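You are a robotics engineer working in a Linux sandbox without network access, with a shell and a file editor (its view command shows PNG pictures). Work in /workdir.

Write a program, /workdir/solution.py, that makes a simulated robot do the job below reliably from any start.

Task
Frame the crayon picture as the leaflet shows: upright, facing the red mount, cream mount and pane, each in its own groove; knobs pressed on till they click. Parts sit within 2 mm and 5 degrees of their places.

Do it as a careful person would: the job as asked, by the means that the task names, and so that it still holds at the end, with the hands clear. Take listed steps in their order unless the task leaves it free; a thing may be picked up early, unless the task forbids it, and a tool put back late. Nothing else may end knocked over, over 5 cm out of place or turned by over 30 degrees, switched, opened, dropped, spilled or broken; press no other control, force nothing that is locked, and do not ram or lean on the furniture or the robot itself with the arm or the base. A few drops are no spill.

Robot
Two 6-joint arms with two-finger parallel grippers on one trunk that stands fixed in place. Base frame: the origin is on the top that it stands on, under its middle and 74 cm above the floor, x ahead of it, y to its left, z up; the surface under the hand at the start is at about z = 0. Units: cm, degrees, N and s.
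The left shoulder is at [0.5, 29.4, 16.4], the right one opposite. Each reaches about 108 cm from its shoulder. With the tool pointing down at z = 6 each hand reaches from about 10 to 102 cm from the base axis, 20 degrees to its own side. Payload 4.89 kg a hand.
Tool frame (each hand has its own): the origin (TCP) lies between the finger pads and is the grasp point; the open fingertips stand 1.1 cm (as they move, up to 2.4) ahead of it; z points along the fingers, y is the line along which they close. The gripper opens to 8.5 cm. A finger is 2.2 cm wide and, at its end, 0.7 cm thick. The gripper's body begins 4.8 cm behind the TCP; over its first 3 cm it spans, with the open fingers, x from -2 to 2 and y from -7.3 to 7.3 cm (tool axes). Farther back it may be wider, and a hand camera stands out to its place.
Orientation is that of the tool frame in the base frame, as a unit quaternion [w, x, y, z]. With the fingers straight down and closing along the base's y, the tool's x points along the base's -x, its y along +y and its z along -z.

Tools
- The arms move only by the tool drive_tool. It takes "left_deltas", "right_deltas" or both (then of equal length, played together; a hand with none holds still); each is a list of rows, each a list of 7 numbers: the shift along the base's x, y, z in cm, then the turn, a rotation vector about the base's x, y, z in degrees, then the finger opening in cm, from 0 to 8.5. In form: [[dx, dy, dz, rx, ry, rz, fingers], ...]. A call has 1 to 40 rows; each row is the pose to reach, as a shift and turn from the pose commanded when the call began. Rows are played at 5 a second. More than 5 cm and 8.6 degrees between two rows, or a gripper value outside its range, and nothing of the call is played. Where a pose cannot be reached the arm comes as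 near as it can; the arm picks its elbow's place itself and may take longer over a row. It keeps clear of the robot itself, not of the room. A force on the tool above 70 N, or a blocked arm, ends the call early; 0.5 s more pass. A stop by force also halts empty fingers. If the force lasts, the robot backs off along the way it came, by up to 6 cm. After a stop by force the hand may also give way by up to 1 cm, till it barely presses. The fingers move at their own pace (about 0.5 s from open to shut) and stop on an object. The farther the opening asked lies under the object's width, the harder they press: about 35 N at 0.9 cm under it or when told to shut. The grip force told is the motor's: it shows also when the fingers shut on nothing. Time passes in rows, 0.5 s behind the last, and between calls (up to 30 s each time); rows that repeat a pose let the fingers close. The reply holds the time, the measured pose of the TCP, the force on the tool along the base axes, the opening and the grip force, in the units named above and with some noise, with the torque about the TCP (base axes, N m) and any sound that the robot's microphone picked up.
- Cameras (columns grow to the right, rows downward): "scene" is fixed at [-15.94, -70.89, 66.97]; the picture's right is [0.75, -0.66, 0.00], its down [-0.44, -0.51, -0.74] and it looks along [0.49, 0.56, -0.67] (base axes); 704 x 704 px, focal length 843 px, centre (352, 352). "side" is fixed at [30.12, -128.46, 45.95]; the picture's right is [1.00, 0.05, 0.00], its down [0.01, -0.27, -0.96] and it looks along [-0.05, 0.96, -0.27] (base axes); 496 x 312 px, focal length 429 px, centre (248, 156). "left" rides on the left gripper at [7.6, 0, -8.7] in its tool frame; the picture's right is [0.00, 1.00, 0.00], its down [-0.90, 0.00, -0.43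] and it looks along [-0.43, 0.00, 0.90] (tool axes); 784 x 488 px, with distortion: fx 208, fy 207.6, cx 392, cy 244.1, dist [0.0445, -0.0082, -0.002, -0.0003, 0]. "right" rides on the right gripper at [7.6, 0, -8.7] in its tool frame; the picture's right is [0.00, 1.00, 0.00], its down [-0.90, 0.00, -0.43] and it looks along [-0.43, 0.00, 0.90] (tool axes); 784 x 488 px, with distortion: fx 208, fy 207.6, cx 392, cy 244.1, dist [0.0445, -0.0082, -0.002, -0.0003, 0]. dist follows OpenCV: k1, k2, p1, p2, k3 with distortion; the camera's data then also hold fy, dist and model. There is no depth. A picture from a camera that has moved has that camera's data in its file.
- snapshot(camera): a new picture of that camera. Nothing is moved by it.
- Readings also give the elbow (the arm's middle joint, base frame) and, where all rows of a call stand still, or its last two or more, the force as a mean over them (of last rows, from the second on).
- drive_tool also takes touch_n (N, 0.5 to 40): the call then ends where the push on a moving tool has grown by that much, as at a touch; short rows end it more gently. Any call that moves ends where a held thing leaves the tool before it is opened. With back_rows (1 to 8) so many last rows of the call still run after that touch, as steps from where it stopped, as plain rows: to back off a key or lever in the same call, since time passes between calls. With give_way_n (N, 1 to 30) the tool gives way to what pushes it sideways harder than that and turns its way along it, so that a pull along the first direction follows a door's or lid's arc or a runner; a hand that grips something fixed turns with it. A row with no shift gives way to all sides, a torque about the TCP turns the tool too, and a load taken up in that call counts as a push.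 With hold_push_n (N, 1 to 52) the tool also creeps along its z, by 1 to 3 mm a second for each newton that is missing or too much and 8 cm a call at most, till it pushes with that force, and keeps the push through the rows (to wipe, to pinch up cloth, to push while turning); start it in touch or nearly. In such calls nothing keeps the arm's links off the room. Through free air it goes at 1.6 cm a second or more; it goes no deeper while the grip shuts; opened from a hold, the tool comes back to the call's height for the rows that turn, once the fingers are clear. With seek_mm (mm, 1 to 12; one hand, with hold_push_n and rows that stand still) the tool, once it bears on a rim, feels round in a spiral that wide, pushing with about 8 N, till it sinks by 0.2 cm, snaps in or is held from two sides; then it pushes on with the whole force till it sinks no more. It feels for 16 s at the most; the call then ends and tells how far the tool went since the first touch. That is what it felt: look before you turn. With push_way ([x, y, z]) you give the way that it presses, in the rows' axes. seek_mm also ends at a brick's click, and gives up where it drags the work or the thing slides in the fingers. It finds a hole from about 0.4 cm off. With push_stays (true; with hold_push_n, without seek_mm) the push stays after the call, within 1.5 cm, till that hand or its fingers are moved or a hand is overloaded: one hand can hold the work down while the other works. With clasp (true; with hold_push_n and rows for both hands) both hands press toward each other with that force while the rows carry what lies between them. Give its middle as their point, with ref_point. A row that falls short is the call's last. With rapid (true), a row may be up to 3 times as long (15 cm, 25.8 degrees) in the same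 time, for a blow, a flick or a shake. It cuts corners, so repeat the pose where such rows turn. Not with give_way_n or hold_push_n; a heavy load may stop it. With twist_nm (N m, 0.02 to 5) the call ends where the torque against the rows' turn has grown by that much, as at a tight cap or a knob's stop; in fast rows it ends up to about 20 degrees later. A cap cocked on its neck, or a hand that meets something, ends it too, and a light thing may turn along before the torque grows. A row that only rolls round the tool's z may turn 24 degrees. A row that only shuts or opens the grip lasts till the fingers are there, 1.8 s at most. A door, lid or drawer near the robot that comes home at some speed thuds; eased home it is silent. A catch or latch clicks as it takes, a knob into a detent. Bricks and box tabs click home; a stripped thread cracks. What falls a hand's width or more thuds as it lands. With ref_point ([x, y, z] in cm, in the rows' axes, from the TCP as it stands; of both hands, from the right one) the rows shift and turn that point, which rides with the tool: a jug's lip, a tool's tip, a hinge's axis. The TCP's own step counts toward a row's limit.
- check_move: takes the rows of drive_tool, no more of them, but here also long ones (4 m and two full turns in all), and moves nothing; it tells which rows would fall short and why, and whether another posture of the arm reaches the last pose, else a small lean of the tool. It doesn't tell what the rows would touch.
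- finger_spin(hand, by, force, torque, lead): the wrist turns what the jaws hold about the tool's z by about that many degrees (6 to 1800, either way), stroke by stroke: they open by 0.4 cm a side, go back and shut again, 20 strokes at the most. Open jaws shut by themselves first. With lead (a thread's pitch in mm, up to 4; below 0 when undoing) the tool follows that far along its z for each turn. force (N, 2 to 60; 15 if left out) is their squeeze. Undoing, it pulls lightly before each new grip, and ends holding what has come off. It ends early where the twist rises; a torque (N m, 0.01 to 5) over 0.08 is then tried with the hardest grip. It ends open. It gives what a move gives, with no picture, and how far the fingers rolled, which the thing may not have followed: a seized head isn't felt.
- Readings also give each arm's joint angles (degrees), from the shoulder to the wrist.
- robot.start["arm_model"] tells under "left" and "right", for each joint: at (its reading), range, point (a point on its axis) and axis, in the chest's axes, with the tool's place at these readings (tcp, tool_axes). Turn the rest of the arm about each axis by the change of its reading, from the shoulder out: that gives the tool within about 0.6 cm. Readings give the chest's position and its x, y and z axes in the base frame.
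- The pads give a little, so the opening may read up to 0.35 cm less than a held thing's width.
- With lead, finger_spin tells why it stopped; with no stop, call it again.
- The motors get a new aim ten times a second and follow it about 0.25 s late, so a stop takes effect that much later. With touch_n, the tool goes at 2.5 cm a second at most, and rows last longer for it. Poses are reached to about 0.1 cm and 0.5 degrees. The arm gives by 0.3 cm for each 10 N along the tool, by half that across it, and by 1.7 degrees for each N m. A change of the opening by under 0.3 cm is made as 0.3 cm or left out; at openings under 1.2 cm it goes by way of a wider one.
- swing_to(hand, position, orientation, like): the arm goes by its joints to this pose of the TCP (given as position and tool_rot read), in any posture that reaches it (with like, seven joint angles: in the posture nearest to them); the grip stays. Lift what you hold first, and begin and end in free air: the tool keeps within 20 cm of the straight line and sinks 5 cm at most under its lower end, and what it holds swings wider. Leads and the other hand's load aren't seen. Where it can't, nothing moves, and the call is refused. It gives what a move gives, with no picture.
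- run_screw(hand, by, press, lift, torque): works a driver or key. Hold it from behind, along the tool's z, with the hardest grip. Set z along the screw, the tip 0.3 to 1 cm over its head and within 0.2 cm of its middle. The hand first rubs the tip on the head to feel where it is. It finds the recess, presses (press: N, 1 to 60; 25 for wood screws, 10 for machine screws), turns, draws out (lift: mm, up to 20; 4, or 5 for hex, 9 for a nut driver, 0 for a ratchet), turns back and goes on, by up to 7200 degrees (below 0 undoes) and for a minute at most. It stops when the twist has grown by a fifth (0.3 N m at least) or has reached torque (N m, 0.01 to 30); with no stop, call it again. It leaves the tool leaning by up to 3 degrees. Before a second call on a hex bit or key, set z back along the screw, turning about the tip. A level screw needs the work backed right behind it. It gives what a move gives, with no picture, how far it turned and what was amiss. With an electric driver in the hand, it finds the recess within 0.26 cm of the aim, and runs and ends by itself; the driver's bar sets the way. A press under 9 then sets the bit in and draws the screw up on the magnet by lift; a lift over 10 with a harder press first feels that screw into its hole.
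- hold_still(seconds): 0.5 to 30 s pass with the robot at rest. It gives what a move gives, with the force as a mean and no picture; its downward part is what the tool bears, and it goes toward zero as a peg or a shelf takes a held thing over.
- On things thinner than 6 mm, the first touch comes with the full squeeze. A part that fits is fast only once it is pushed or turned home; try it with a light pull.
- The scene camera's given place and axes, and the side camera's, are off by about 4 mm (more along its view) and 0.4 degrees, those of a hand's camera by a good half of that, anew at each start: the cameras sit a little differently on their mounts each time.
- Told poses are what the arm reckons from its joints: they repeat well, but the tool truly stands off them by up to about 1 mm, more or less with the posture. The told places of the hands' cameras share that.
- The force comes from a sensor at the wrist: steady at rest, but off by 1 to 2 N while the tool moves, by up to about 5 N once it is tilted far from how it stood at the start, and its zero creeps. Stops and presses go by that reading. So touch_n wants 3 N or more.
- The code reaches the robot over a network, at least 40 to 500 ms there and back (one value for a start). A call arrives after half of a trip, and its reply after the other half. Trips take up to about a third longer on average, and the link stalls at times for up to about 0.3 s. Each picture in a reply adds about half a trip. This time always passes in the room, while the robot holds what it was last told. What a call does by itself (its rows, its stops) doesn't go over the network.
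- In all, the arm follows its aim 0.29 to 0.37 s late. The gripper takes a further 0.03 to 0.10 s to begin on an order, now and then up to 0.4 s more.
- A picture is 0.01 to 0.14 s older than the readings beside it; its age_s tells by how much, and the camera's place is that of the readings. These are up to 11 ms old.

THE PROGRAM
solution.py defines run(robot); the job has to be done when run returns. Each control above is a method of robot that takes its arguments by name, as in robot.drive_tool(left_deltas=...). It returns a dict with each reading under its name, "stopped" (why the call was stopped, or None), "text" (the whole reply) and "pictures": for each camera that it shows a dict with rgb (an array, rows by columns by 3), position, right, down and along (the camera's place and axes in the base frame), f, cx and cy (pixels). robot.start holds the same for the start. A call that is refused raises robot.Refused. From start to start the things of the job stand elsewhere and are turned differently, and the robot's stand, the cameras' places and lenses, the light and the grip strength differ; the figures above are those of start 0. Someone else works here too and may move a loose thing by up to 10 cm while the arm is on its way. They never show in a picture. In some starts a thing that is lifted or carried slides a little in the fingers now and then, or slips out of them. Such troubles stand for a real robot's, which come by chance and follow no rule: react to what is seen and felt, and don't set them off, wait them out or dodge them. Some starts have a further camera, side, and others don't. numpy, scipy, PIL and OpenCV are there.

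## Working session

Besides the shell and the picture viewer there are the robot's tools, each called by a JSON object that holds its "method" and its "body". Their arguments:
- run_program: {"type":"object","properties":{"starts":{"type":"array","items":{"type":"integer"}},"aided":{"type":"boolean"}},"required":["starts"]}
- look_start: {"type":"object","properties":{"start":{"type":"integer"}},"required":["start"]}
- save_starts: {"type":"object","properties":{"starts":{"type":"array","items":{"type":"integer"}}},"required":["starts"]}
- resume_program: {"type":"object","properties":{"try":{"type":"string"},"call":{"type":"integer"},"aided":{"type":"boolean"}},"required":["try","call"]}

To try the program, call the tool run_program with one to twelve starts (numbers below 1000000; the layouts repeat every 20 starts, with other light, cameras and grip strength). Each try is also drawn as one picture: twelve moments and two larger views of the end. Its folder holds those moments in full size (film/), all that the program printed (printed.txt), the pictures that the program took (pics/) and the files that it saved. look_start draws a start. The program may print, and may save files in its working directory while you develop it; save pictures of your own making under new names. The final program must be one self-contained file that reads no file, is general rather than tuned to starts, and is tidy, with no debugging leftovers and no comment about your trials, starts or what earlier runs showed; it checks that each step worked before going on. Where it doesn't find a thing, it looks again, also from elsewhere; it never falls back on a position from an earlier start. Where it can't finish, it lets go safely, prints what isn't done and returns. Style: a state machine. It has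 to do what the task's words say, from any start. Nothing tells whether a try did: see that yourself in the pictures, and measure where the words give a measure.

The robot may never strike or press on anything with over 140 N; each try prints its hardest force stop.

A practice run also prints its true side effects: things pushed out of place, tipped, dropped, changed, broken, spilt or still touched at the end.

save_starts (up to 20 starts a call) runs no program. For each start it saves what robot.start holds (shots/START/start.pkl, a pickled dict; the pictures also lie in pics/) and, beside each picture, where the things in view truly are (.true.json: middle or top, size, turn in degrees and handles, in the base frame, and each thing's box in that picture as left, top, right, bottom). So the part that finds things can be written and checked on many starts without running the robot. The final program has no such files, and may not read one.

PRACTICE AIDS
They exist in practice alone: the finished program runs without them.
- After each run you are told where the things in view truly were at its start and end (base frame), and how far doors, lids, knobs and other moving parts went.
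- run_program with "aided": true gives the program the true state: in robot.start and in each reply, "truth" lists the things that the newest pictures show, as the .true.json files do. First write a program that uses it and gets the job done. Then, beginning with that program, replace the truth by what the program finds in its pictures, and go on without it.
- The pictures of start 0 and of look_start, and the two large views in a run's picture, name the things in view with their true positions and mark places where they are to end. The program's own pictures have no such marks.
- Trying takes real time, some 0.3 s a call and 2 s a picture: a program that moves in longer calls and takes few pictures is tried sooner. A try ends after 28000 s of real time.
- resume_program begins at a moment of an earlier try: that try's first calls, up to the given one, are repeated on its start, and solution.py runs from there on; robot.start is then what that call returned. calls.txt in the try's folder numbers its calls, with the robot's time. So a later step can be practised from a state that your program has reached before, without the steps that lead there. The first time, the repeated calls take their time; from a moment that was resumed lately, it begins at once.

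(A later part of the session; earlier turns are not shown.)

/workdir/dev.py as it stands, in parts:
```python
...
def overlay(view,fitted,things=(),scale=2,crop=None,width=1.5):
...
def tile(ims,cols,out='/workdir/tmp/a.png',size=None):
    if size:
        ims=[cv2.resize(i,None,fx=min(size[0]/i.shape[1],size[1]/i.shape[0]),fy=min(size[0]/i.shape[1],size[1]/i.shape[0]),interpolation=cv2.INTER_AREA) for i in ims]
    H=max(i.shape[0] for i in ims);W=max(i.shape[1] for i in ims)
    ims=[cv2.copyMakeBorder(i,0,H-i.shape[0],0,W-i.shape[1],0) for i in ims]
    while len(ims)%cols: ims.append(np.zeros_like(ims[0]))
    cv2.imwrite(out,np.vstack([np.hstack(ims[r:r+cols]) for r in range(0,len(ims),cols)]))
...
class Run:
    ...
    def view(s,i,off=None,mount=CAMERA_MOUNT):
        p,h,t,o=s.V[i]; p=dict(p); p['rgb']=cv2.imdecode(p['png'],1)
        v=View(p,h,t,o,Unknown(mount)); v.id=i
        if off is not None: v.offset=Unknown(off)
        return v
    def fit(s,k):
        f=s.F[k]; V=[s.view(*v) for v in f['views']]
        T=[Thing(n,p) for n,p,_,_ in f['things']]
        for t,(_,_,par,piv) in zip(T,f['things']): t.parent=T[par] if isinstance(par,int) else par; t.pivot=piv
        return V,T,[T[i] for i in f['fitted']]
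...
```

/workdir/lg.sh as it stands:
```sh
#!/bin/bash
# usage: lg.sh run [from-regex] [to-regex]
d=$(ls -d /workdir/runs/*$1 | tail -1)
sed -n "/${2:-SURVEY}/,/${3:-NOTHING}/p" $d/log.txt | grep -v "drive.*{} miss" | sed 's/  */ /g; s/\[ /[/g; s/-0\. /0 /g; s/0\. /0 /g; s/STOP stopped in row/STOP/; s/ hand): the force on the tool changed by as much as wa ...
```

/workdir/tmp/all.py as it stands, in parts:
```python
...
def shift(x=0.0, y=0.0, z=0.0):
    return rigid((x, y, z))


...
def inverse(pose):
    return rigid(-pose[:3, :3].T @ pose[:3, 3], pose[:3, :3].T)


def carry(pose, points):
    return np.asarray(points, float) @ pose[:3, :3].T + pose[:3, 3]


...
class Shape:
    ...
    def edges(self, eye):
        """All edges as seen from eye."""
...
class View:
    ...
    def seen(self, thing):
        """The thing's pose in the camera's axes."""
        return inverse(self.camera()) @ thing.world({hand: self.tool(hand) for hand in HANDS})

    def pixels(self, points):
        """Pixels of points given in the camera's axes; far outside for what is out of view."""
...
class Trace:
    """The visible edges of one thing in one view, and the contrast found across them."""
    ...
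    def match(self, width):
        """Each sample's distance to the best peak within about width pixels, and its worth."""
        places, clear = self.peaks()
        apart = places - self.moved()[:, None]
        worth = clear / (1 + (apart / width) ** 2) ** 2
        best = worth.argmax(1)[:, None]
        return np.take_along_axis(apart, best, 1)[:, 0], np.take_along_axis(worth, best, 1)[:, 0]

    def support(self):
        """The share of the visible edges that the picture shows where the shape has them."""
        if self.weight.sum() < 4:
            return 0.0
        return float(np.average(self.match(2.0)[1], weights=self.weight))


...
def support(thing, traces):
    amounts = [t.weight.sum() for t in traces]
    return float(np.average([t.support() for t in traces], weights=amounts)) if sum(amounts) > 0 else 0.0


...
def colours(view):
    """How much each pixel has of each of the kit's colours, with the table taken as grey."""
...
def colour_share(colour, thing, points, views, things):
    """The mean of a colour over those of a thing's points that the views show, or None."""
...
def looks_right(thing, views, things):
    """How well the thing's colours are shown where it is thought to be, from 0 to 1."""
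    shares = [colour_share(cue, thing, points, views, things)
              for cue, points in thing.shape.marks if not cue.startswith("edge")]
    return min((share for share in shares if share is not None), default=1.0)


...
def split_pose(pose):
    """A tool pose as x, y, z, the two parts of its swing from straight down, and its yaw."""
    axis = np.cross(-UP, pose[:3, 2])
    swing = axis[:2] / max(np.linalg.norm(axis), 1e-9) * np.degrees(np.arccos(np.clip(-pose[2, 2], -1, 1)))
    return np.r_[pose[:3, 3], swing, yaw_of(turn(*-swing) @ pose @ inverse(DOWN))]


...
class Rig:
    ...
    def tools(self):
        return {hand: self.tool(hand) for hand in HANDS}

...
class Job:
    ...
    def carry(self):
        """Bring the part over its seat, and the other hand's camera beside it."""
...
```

```bash
cd /workdir; W=200 ./lg.sh 026_start107 "298.1 == CARRY" "391.7 == SEARCH"; cat > tmp/v1.py <<'E'
from dev import *
R=Run('026_start107')
print(len(R.V))
ims=[]
for k in (117,130):
    V,T,F=R.fit(k); ims+=[overlay(v,F,T,2,'auto') for v in V]
ims+=[R.view(i).rgb[...,::-1].astype(np.uint8) for i in (32,33)]
tile(ims,2,size=(780,490))
E
PYTHONPATH=. python3 tmp/v1.py
```

```text
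 298.1 == CARRY post right call 88 cpu 147
 312.2 == ALIGN post right call 90 cpu 148
 312.2 fit#110 foot [28, 29] 0.82 moved [0 -0.03 0.01 0 0 0 ]
 312.2 fit#113 post [28, 29] 0.00 moved [0.02 0.01 0.04 0 0.26 -0.09]
 312.2 fit#116 post [28, 29] 0.70 moved [-0.03 0.01 0.09 0 0.41 -0.2 ]
 312.2 joint#117 [28, 29] foot 0.83 [0.01 0 -0.01 0 0 0.01] | post 0.70 [-0.01 0 0.02 0.01 0.01 -0.14] off [0.02 -0.03 0.03 0.02 0.02 -0.01]
 331.2 drive right {'touch_n': 6} rel [0 -0.03 4.42 -0.1 0.14 0.11] F [-0.1 -0.1 -1.4] open 3.60 
 331.2 fit#120 foot [30, 31] 0.83 moved [-0.01 -0.03 0.04 0 0 -0.02]
 331.2 fit#123 post [30, 31] 0.64 moved [-0.02 0.01 0.02 -0.06 0.13 -0.01]
 331.2 fit#126 post [30, 31] 0.60 moved [-0.64 0 -0.71 -0.16 3.04 -0.17]
 331.2 fit#129 post [30, 31] 0.57 moved [-0.92 0 -0.25 -0.1 3.49 -0.07]
 331.2 joint#130 [30, 31] foot 0.82 [-0.05 -0.01 0.08 0 -0.01 0.06] | post 0.56 [0.06 -0.01 -0.08 -0.08 0.6 -0.28] off [0.2 0 -0.03 -0.07 -0.34 -0.03]
 360.5 drive right {'touch_n': 3} rel [0 -0.01 1.84 0.29 -0.1 -0.07] F [-0.4 -0.5 -0.6] open 3.60 
 360.5 == INSERT post right call 102 cpu 179
 365.0 drive right {'touch_n': 12} rel [0 -0.01 0.58 0.29 -0.1 -0.07] F [-0.1 0 -0.4] open 3.60 
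 369.9 drive right {'touch_n': 12} rel [0.04 -0.05 -0.37 0.34 -0.2 -0.07] F [-1.9 -0.8 9.7] open 3.60 
 369.9 == RELEASE post right call 104 cpu 179
 374.9 == VERIFY post right call 106 cpu 179
 374.9 fit#133 foot [32, 33] 0.80 moved [0.02 0 -0.01 0 0 -0.05]
 374.9 fit#136 post [32, 33] 0.00 moved [0.02 -0.02 0 0.14 -0.21 0.08]
 374.9 !! TROUBLE the post is not where it was
 374.9 == RECOVER post right call 108 cpu 180
 380.3 drive left {'touch_n': 15} miss [-0.04 -0.02 0.03 0 0 0 ] F [-0.7 0.8 -0.1] open 8.52 
 386.0 drive left {'touch_n': 15} miss [0.01 0.05 -0.04 0 0 0 ] F [0.3 1. -1. ] open 8.52 
 388.9 drive right {'touch_n': 15} miss [0.01 0.05 -0.04 0 0 0 ] F [0.2 0.1 -0.4] open 5.24 
 391.7 drive right {'touch_n': 15} miss [0.01 -0.06 0.02 0 0 0 ] F [0.1 0 -0.3] open 5.24 
 391.7 == SEARCH post right call 112 cpu 180Traceback (most recent call last):
  File "/workdir/tmp/v1.py", line 1, in <module>
    from dev import *
  File "/workdir/dev.py", line 4, in <module>
    exec(compile(src,'/workdir/tmp/all.py','exec'))
    ~~~~^^^^^^^^^^^^^^^^^^^^^^^^^^^^^^^^^^^^^^^^^^^
  File "/workdir/tmp/all.py", line 6, in <module>
    import cv2
ModuleNotFoundError: No module named 'cv2'
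```

View /workdir/tmp/a.png

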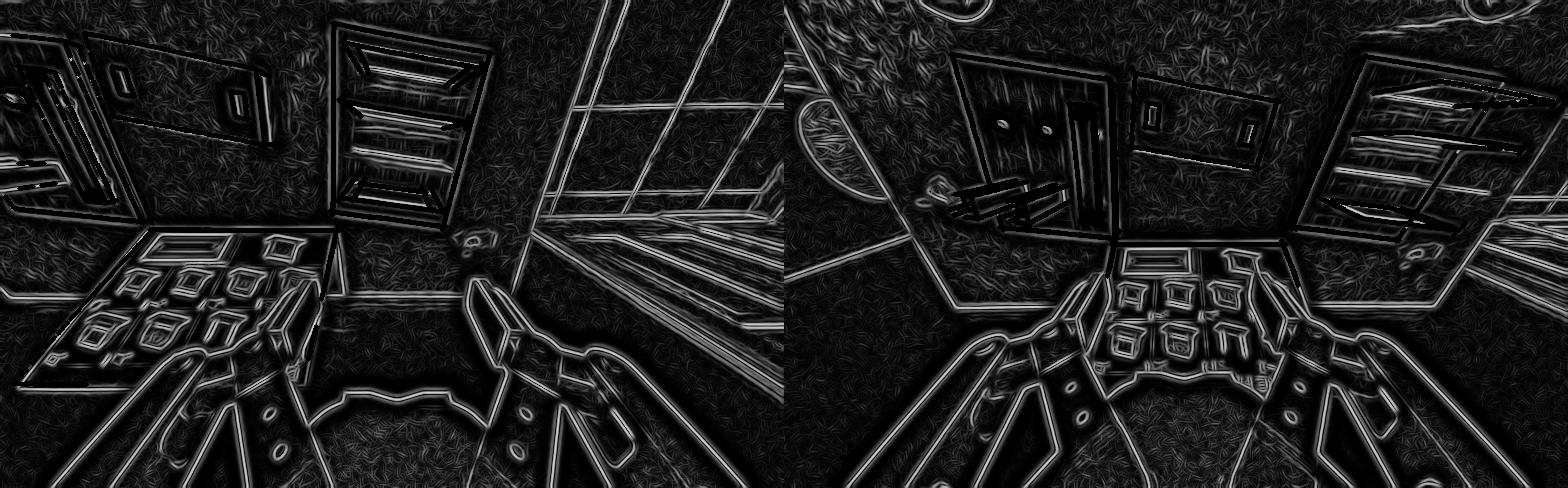

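```bash
cd /workdir; echo $PYTHONPATH; cat > py <<'E'
#!/bin/bash
PYTHONPATH=/workdir:$PYTHONPATH exec python3 "$@"
E
chmod +x py; ./py tmp/v1.py
```

```text
88
```

View /workdir/tmp/a.png

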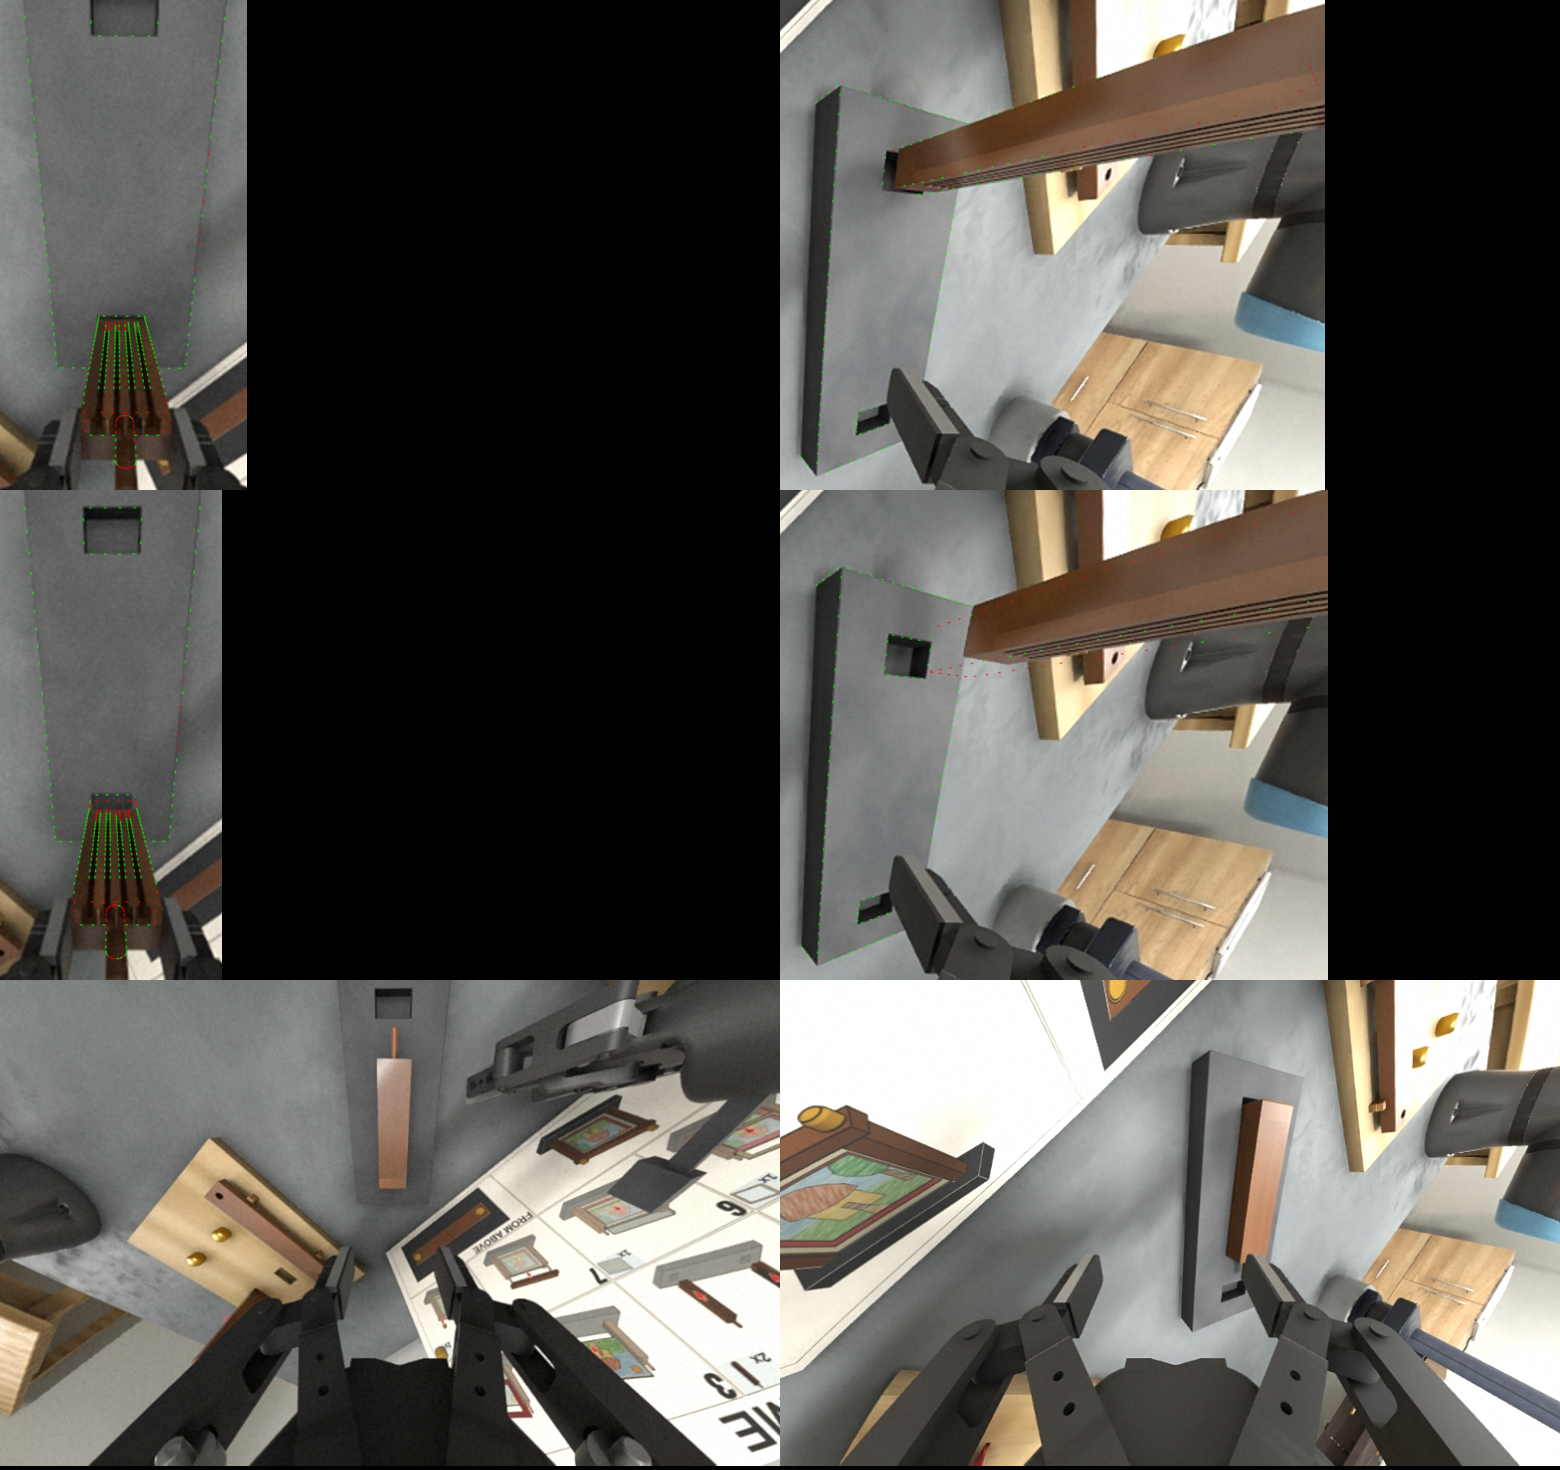

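```bash
cd /workdir; cat > tmp/v1.py <<'E'
from dev import *
R=Run('026_start107')
ims=[]
for k in (113,116,117,123,126,130):
    V,T,F=R.fit(k); p=F[-1]
    print(k,'tool',split_pose(V[0].tools['right']),'part in tool',split_pose(inverse(p.pose)),[round(Trace(v,p,T,6).support(),2) for v in V],[round(Trace(v,p,T,6).weight.sum(),1) for v in V], looks_right(p,V,T))
for k in (117,130):
    V,T,F=R.fit(k); ims+=[overlay(V[0],F,T,4,(320,130,470,330)),overlay(V[1],F,T,2,(380,0,784,300))]
tile(ims,2)
E
./py tmp/v1.py; grep -n "^9[0-9] " runs/026_start107/texts.txt | cut -c1-400 | head
```

```text
113 tool [ 41.77   -0.37   18.48   -0.035  -0.118 -45.135] part in tool [  0.026   0.014  12.938  -0.002   0.452 179.912] [0.65, 0.62] [np.float64(137.6), np.float64(59.3)] 0.0033967639319598675
116 tool [ 41.77   -0.37   18.48   -0.035  -0.118 -45.135] part in tool [  0.016   0.015  16.77   -0.001   0.43  179.804] [0.73, 0.66] [np.float64(91.3), np.float64(63.5)] 1.0
117 tool [ 41.77   -0.37   18.48   -0.035  -0.118 -45.135] part in tool [  0.031   0.019  16.792  -0.008   0.436 179.662] [0.73, 0.64] [np.float64(91.2), np.float64(64.7)] 1.0
123 tool [ 41.7    -0.31   22.39   -0.403  -0.482 -45.635] part in tool [  0.051   0.004  16.81    0.064   0.563 179.985] [0.71, 0.52] [np.float64(95.8), np.float64(59.3)] 1.0
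126 tool [ 41.7    -0.31   22.39   -0.403  -0.482 -45.635] part in tool [ -0.155  -0.003  16.671   0.148  -1.095 179.819] [0.7, 0.43] [np.float64(92.7), np.float64(59.9)] 1.0
130 tool [ 41.7    -0.31   22.39   -0.403  -0.482 -45.635] part in tool [  0.007  -0.003  16.726   0.143   1.162 179.7  ] [0.68, 0.36] [np.float64(98.0), np.float64(59.6)] 1.0
1234:90 drive_tool {} time_s: 312.2
1254:93 drive_tool {'touch_n': 6} time_s: 331.2
1274:96 drive_tool {} time_s: 349.9
1294:97 drive_tool {} time_s: 351.3
1314:98 drive_tool {} time_s: 352.8
1334:99 drive_tool {} time_s: 354.2
```

View /workdir/tmp/a.png

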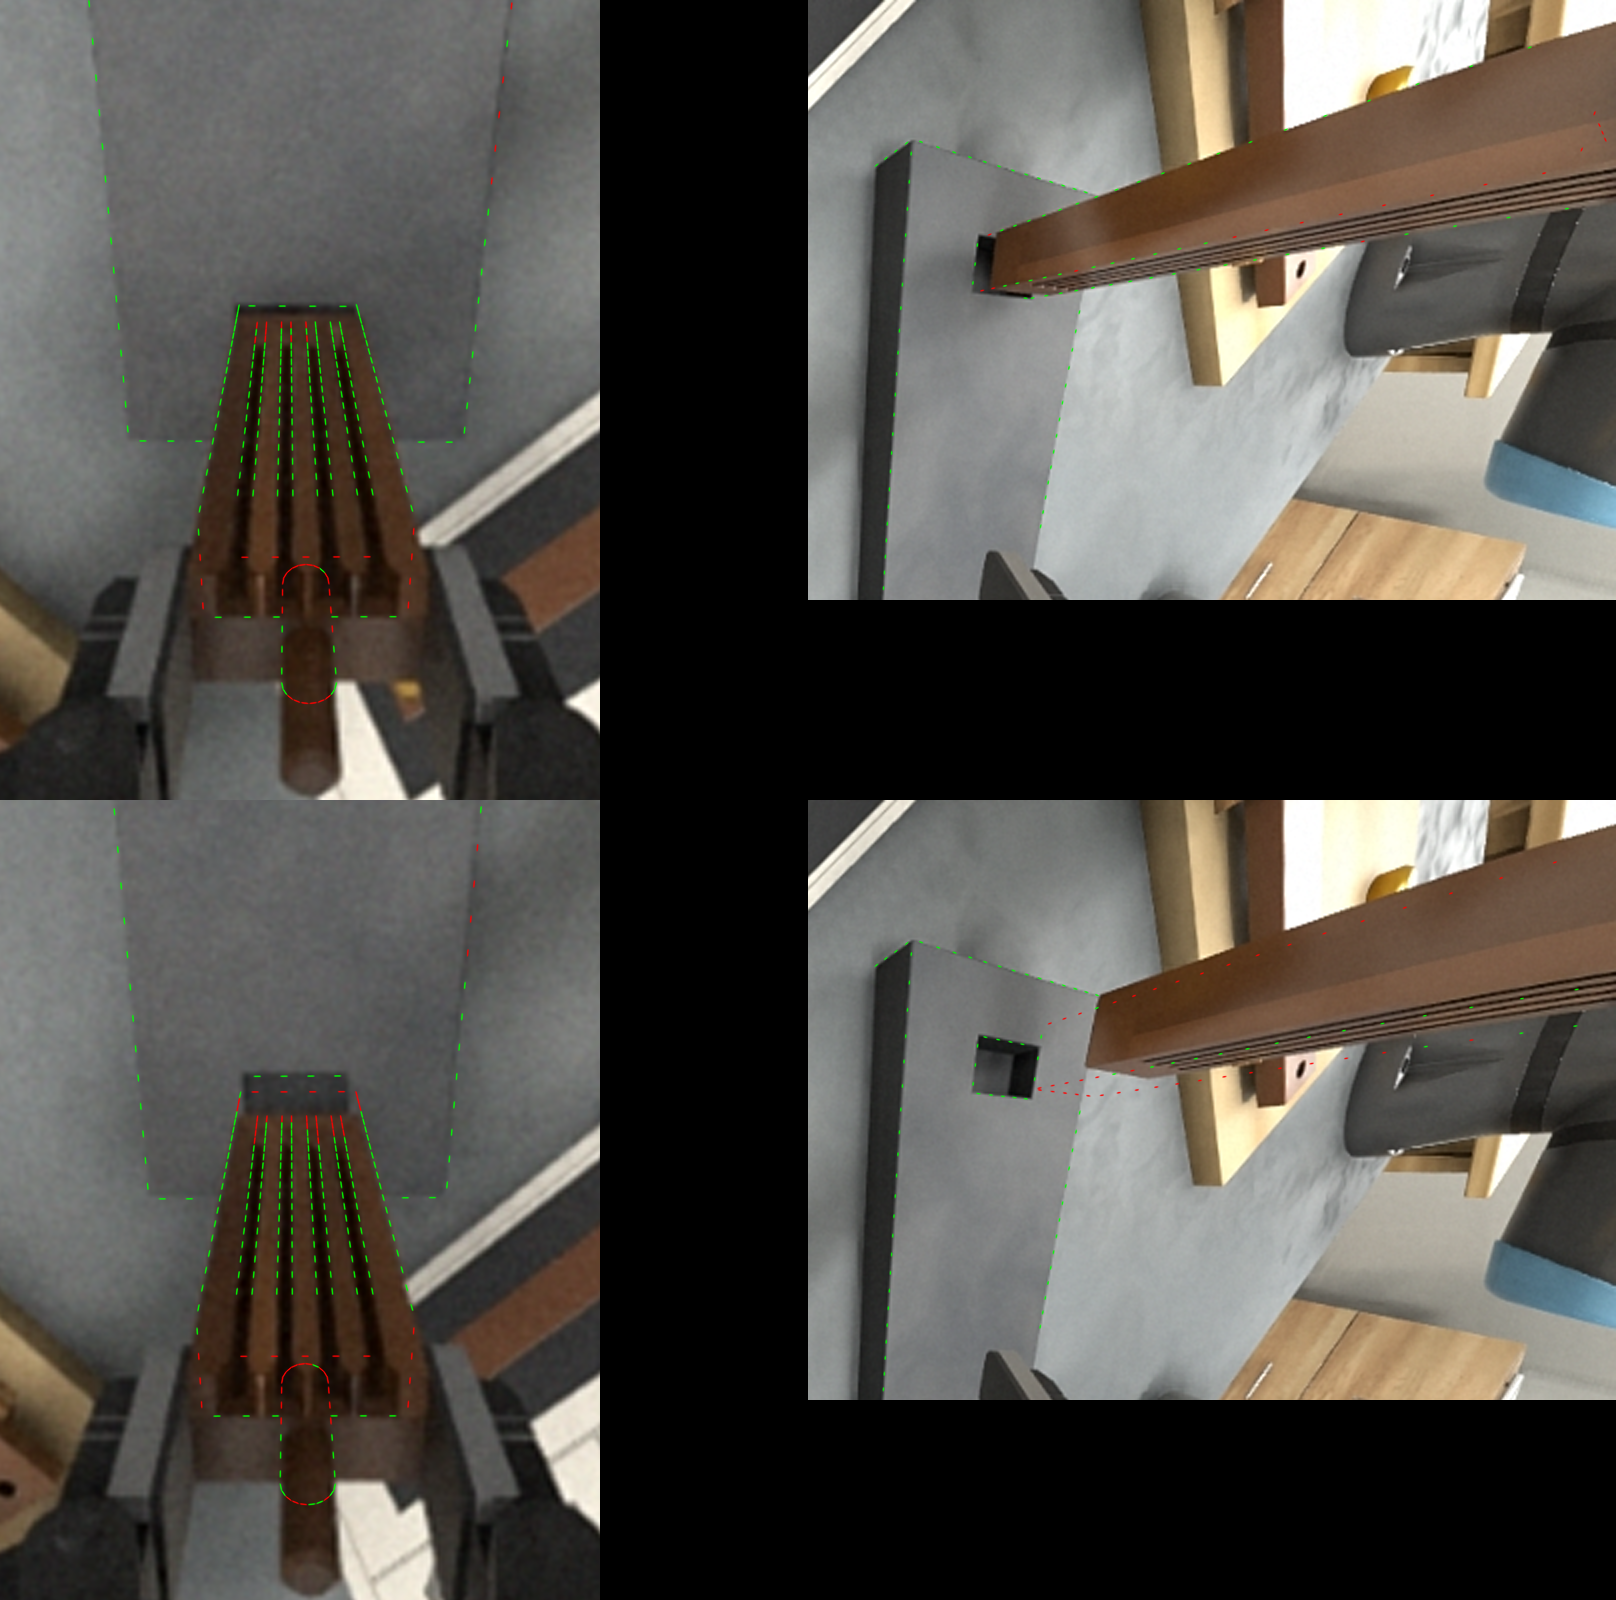

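```bash
cd /workdir; for d in runs/0{0,1,2}*; do [ -f $d/log.txt ] || continue; n=$(grep -c "== CARRY" $d/log.txt); x=$(awk '/==/{s=$0} /left the tool/&&/drive/{print s}' $d/log.txt | awk '{print $3,$4}' | tr '\n' ';'); echo "$d carries=$n drops: $x"; done 2>/dev/null | grep -v "carries=0"
cat > tmp/v1.py <<'E'
from dev import *
R=Run('026_start107')
V,T,F=R.fit(113); p=F[-1]
for cue,pts in p.shape.marks:
    print([colour_share(cue,p,pts,[v],T) for v in V],[v.pixels(carry(v.seen(p),pts)).round().tolist() for v in V])
ims=[]
for v in V: ims+=[v.rgb[...,::-1].astype(np.uint8), (colours(v)['walnut'][...,None].repeat(3,2)*255).astype(np.uint8)]
tile(ims,2)
E
./py tmp/v1.py
```

```text
runs/008_start21 carries=1 drops: 
runs/009_start21 carries=1 drops: 
runs/012_start21 carries=5 drops: 
runs/013_start21 carries=5 drops: GRASP pane;
runs/014_start40 carries=1 drops: 
runs/014_start42 carries=4 drops: GRASP cream;
runs/014_start43 carries=2 drops: 
runs/014_start45 carries=9 drops: 
runs/026_start103 carries=12 drops: CARRY post;
runs/026_start107 carries=13 drops: CARRY post;
runs/026_start21 carries=9 drops: 
runs/026_start43 carries=7 drops: 
[1.0, 1.0] [[[404.0, 231.0], [385.0, 231.0]], [[540.0, 115.0], [557.0, 119.0]]]
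[1.0, 1.0] [[[408.0, 255.0], [383.0, 255.0]], [[669.0, 81.0], [683.0, 90.0]]]
[0.0033967639319598675, None] [[[415.0, 303.0], [379.0, 303.0]], [[-1000.0, -1000.0], [-1000.0, -1000.0]]]
```

View /workdir/tmp/a.png

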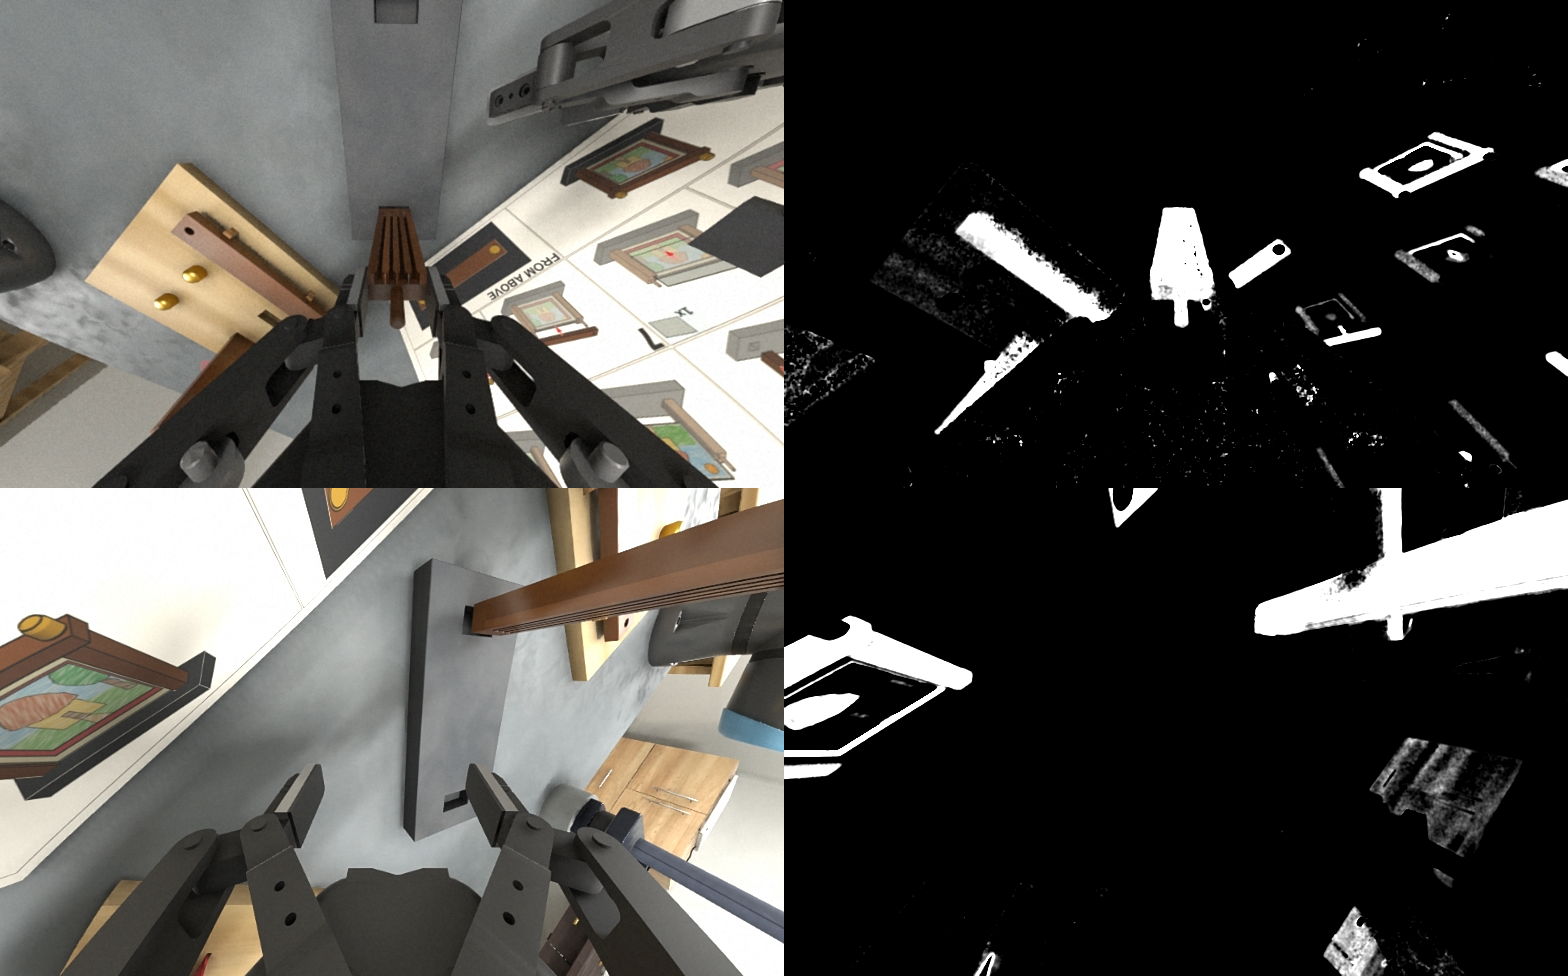

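```bash
cd /workdir; cat > tmp/v1.py <<'E'
from dev import *
import time
R=Run('026_start107')
def classes(tr):
    pose=tr.view.seen(tr.thing); e=tr.thing.shape.edges(inverse(pose)[:3,3]); d=np.abs(e[:,1]-e[:,0]).argmax(1)[tr.edge]
    w=tr.match(2.0)[1]
    return [(tr.weight[d==k].sum(),(w*tr.weight)[d==k].sum()) for k in range(3)]
for k in (113,123):
  V,T,F=R.fit(k); p=F[-1]; base=R.fit(113)[2][-1].pose
  t0=time.time()
  for s in np.arange(-0.4,4.2,0.2):
    p.pose=shift(z=s)@base
    C=np.array([classes(Trace(v,p,T,6)) for v in V])
    print('%.1f'%s,(C[...,1]/np.maximum(C[...,0],1e-3)).round(2).tolist(),C[...,0].round().tolist(),'%.2f'%looks_right(p,V,T))
  print(time.time()-t0)
E
./py tmp/v1.py
```

```text
-0.4 [[0.78, 0.19, 0.7], [0.17, 0.57, 0.63]] [[7.0, 19.0, 114.0], [3.0, 4.0, 50.0]] 0.00
-0.2 [[0.56, 0.18, 0.72], [0.2, 0.54, 0.65]] [[7.0, 19.0, 113.0], [3.0, 4.0, 50.0]] 0.00
0.0 [[0.4, 0.27, 0.73], [0.31, 0.5, 0.65]] [[7.0, 19.0, 112.0], [3.0, 4.0, 52.0]] 0.00
0.2 [[0.38, 0.16, 0.73], [0.23, 0.51, 0.65]] [[7.0, 19.0, 109.0], [3.0, 4.0, 52.0]] 0.27
0.4 [[0.36, 0.2, 0.76], [0.1, 0.57, 0.65]] [[6.0, 19.0, 107.0], [3.0, 4.0, 53.0]] 0.89
0.6 [[0.34, 0.21, 0.77], [0.21, 0.83, 0.66]] [[8.0, 19.0, 104.0], [3.0, 4.0, 53.0]] 0.93
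0.8 [[0.37, 0.29, 0.78], [0.4, 0.79, 0.66]] [[8.0, 18.0, 102.0], [3.0, 4.0, 54.0]] 0.97
1.0 [[0.44, 0.19, 0.81], [0.16, 0.68, 0.65]] [[7.0, 17.0, 98.0], [3.0, 4.0, 55.0]] 0.89
1.2 [[0.39, 0.19, 0.83], [0.09, 0.38, 0.65]] [[4.0, 17.0, 97.0], [3.0, 4.0, 56.0]] 0.97
1.4 [[0.4, 0.24, 0.85], [0.13, 0.34, 0.67]] [[4.0, 17.0, 94.0], [3.0, 4.0, 57.0]] 0.82
1.6 [[0.37, 0.22, 0.87], [0.2, 0.4, 0.67]] [[4.0, 17.0, 91.0], [3.0, 4.0, 57.0]] 0.87
1.8 [[0.35, 0.28, 0.88], [0.18, 0.53, 0.66]] [[4.0, 17.0, 90.0], [3.0, 4.0, 59.0]] 1.00
2.0 [[0.43, 0.35, 0.88], [0.6, 0.66, 0.67]] [[4.0, 17.0, 87.0], [3.0, 3.0, 59.0]] 1.00
2.2 [[0.89, 0.8, 0.88], [0.58, 0.81, 0.64]] [[4.0, 17.0, 84.0], [3.0, 3.0, 59.0]] 1.00
2.4 [[0.52, 0.26, 0.88], [0.49, 0.72, 0.66]] [[4.0, 17.0, 83.0], [3.0, 3.0, 60.0]] 1.00
2.6 [[0.42, 0.3, 0.88], [0.3, 0.54, 0.64]] [[3.0, 16.0, 80.0], [3.0, 3.0, 62.0]] 1.00
2.8 [[0.42, 0.32, 0.87], [0.2, 0.69, 0.63]] [[3.0, 16.0, 78.0], [3.0, 3.0, 62.0]] 1.00
3.0 [[0.46, 0.35, 0.86], [0.86, 0.89, 0.65]] [[3.0, 16.0, 77.0], [3.0, 3.0, 62.0]] 1.00
3.2 [[0.41, 0.33, 0.86], [0.0, 0.0, 0.63]] [[3.0, 16.0, 75.0], [0.0, 0.0, 62.0]] 1.00
3.4 [[0.39, 0.25, 0.85], [0.0, 0.0, 0.62]] [[3.0, 12.0, 72.0], [0.0, 0.0, 61.0]] 1.00
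3.6 [[0.41, 0.21, 0.84], [0.0, 0.0, 0.61]] [[11.0, 12.0, 71.0], [0.0, 0.0, 62.0]] 1.00
3.8 [[0.34, 0.39, 0.84], [0.06, 0.0, 0.61]] [[11.0, 12.0, 69.0], [1.0, 0.0, 61.0]] 1.00
4.0 [[0.33, 0.39, 0.83], [0.14, 0.1, 0.6]] [[11.0, 12.0, 66.0], [6.0, 4.0, 61.0]] 1.00
1.27510404586792
-0.4 [[0.81, 0.17, 0.69], [0.2, 0.48, 0.52]] [[7.0, 19.0, 114.0], [4.0, 4.0, 30.0]] 0.00
-0.2 [[0.57, 0.16, 0.7], [0.07, 0.59, 0.54]] [[7.0, 19.0, 113.0], [4.0, 4.0, 31.0]] 0.00
0.0 [[0.41, 0.13, 0.71], [0.16, 0.73, 0.54]] [[7.0, 19.0, 112.0], [4.0, 4.0, 31.0]] 0.00
0.2 [[0.36, 0.23, 0.72], [0.15, 0.74, 0.56]] [[7.0, 19.0, 109.0], [3.0, 4.0, 33.0]] 0.03
0.4 [[0.37, 0.21, 0.74], [0.07, 0.65, 0.59]] [[6.0, 19.0, 107.0], [3.0, 4.0, 34.0]] 0.99
0.6 [[0.33, 0.3, 0.75], [0.17, 0.7, 0.57]] [[8.0, 19.0, 104.0], [3.0, 4.0, 35.0]] 0.91
0.8 [[0.35, 0.33, 0.77], [0.33, 0.8, 0.6]] [[8.0, 18.0, 102.0], [3.0, 4.0, 37.0]] 0.85
1.0 [[0.36, 0.14, 0.81], [0.08, 0.25, 0.61]] [[7.0, 17.0, 98.0], [3.0, 4.0, 37.0]] 0.83
1.2 [[0.32, 0.15, 0.82], [0.13, 0.19, 0.6]] [[4.0, 17.0, 97.0], [3.0, 4.0, 38.0]] 0.80
1.4 [[0.36, 0.13, 0.85], [0.23, 0.18, 0.63]] [[4.0, 17.0, 94.0], [3.0, 4.0, 40.0]] 0.91
1.6 [[0.32, 0.23, 0.87], [0.18, 0.25, 0.62]] [[4.0, 17.0, 91.0], [3.0, 4.0, 40.0]] 1.00
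1.8 [[0.34, 0.24, 0.88], [0.07, 0.56, 0.6]] [[4.0, 17.0, 90.0], [3.0, 4.0, 41.0]] 1.00
2.0 [[0.43, 0.32, 0.89], [0.89, 0.93, 0.63]] [[4.0, 17.0, 87.0], [3.0, 4.0, 42.0]] 1.00
2.2 [[0.89, 0.77, 0.88], [0.13, 0.59, 0.63]] [[4.0, 17.0, 84.0], [3.0, 4.0, 43.0]] 1.00
2.4 [[0.55, 0.27, 0.88], [0.02, 0.21, 0.61]] [[4.0, 17.0, 83.0], [3.0, 4.0, 44.0]] 1.00
2.6 [[0.46, 0.32, 0.88], [0.09, 0.08, 0.62]] [[3.0, 16.0, 80.0], [3.0, 4.0, 46.0]] 1.00
2.8 [[0.41, 0.23, 0.87], [0.05, 0.05, 0.59]] [[3.0, 16.0, 78.0], [3.0, 4.0, 46.0]] 1.00
3.0 [[0.44, 0.21, 0.86], [0.08, 0.07, 0.57]] [[3.0, 16.0, 77.0], [3.0, 4.0, 47.0]] 1.00
3.2 [[0.44, 0.17, 0.86], [0.08, 0.09, 0.57]] [[3.0, 16.0, 75.0], [3.0, 4.0, 49.0]] 1.00
3.4 [[0.42, 0.25, 0.85], [0.14, 0.04, 0.53]] [[3.0, 16.0, 72.0], [3.0, 4.0, 50.0]] 1.00
3.6 [[0.35, 0.25, 0.84], [0.06, 0.03, 0.53]] [[11.0, 16.0, 72.0], [3.0, 4.0, 50.0]] 1.00
3.8 [[0.34, 0.39, 0.83], [0.54, 0.05, 0.53]] [[11.0, 16.0, 70.0], [3.0, 4.0, 51.0]] 1.00
4.0 [[0.29, 0.36, 0.82], [0.39, 0.06, 0.5]] [[11.0, 16.0, 67.0], [3.0, 4.0, 52.0]] 1.00
1.2988851070404053
```

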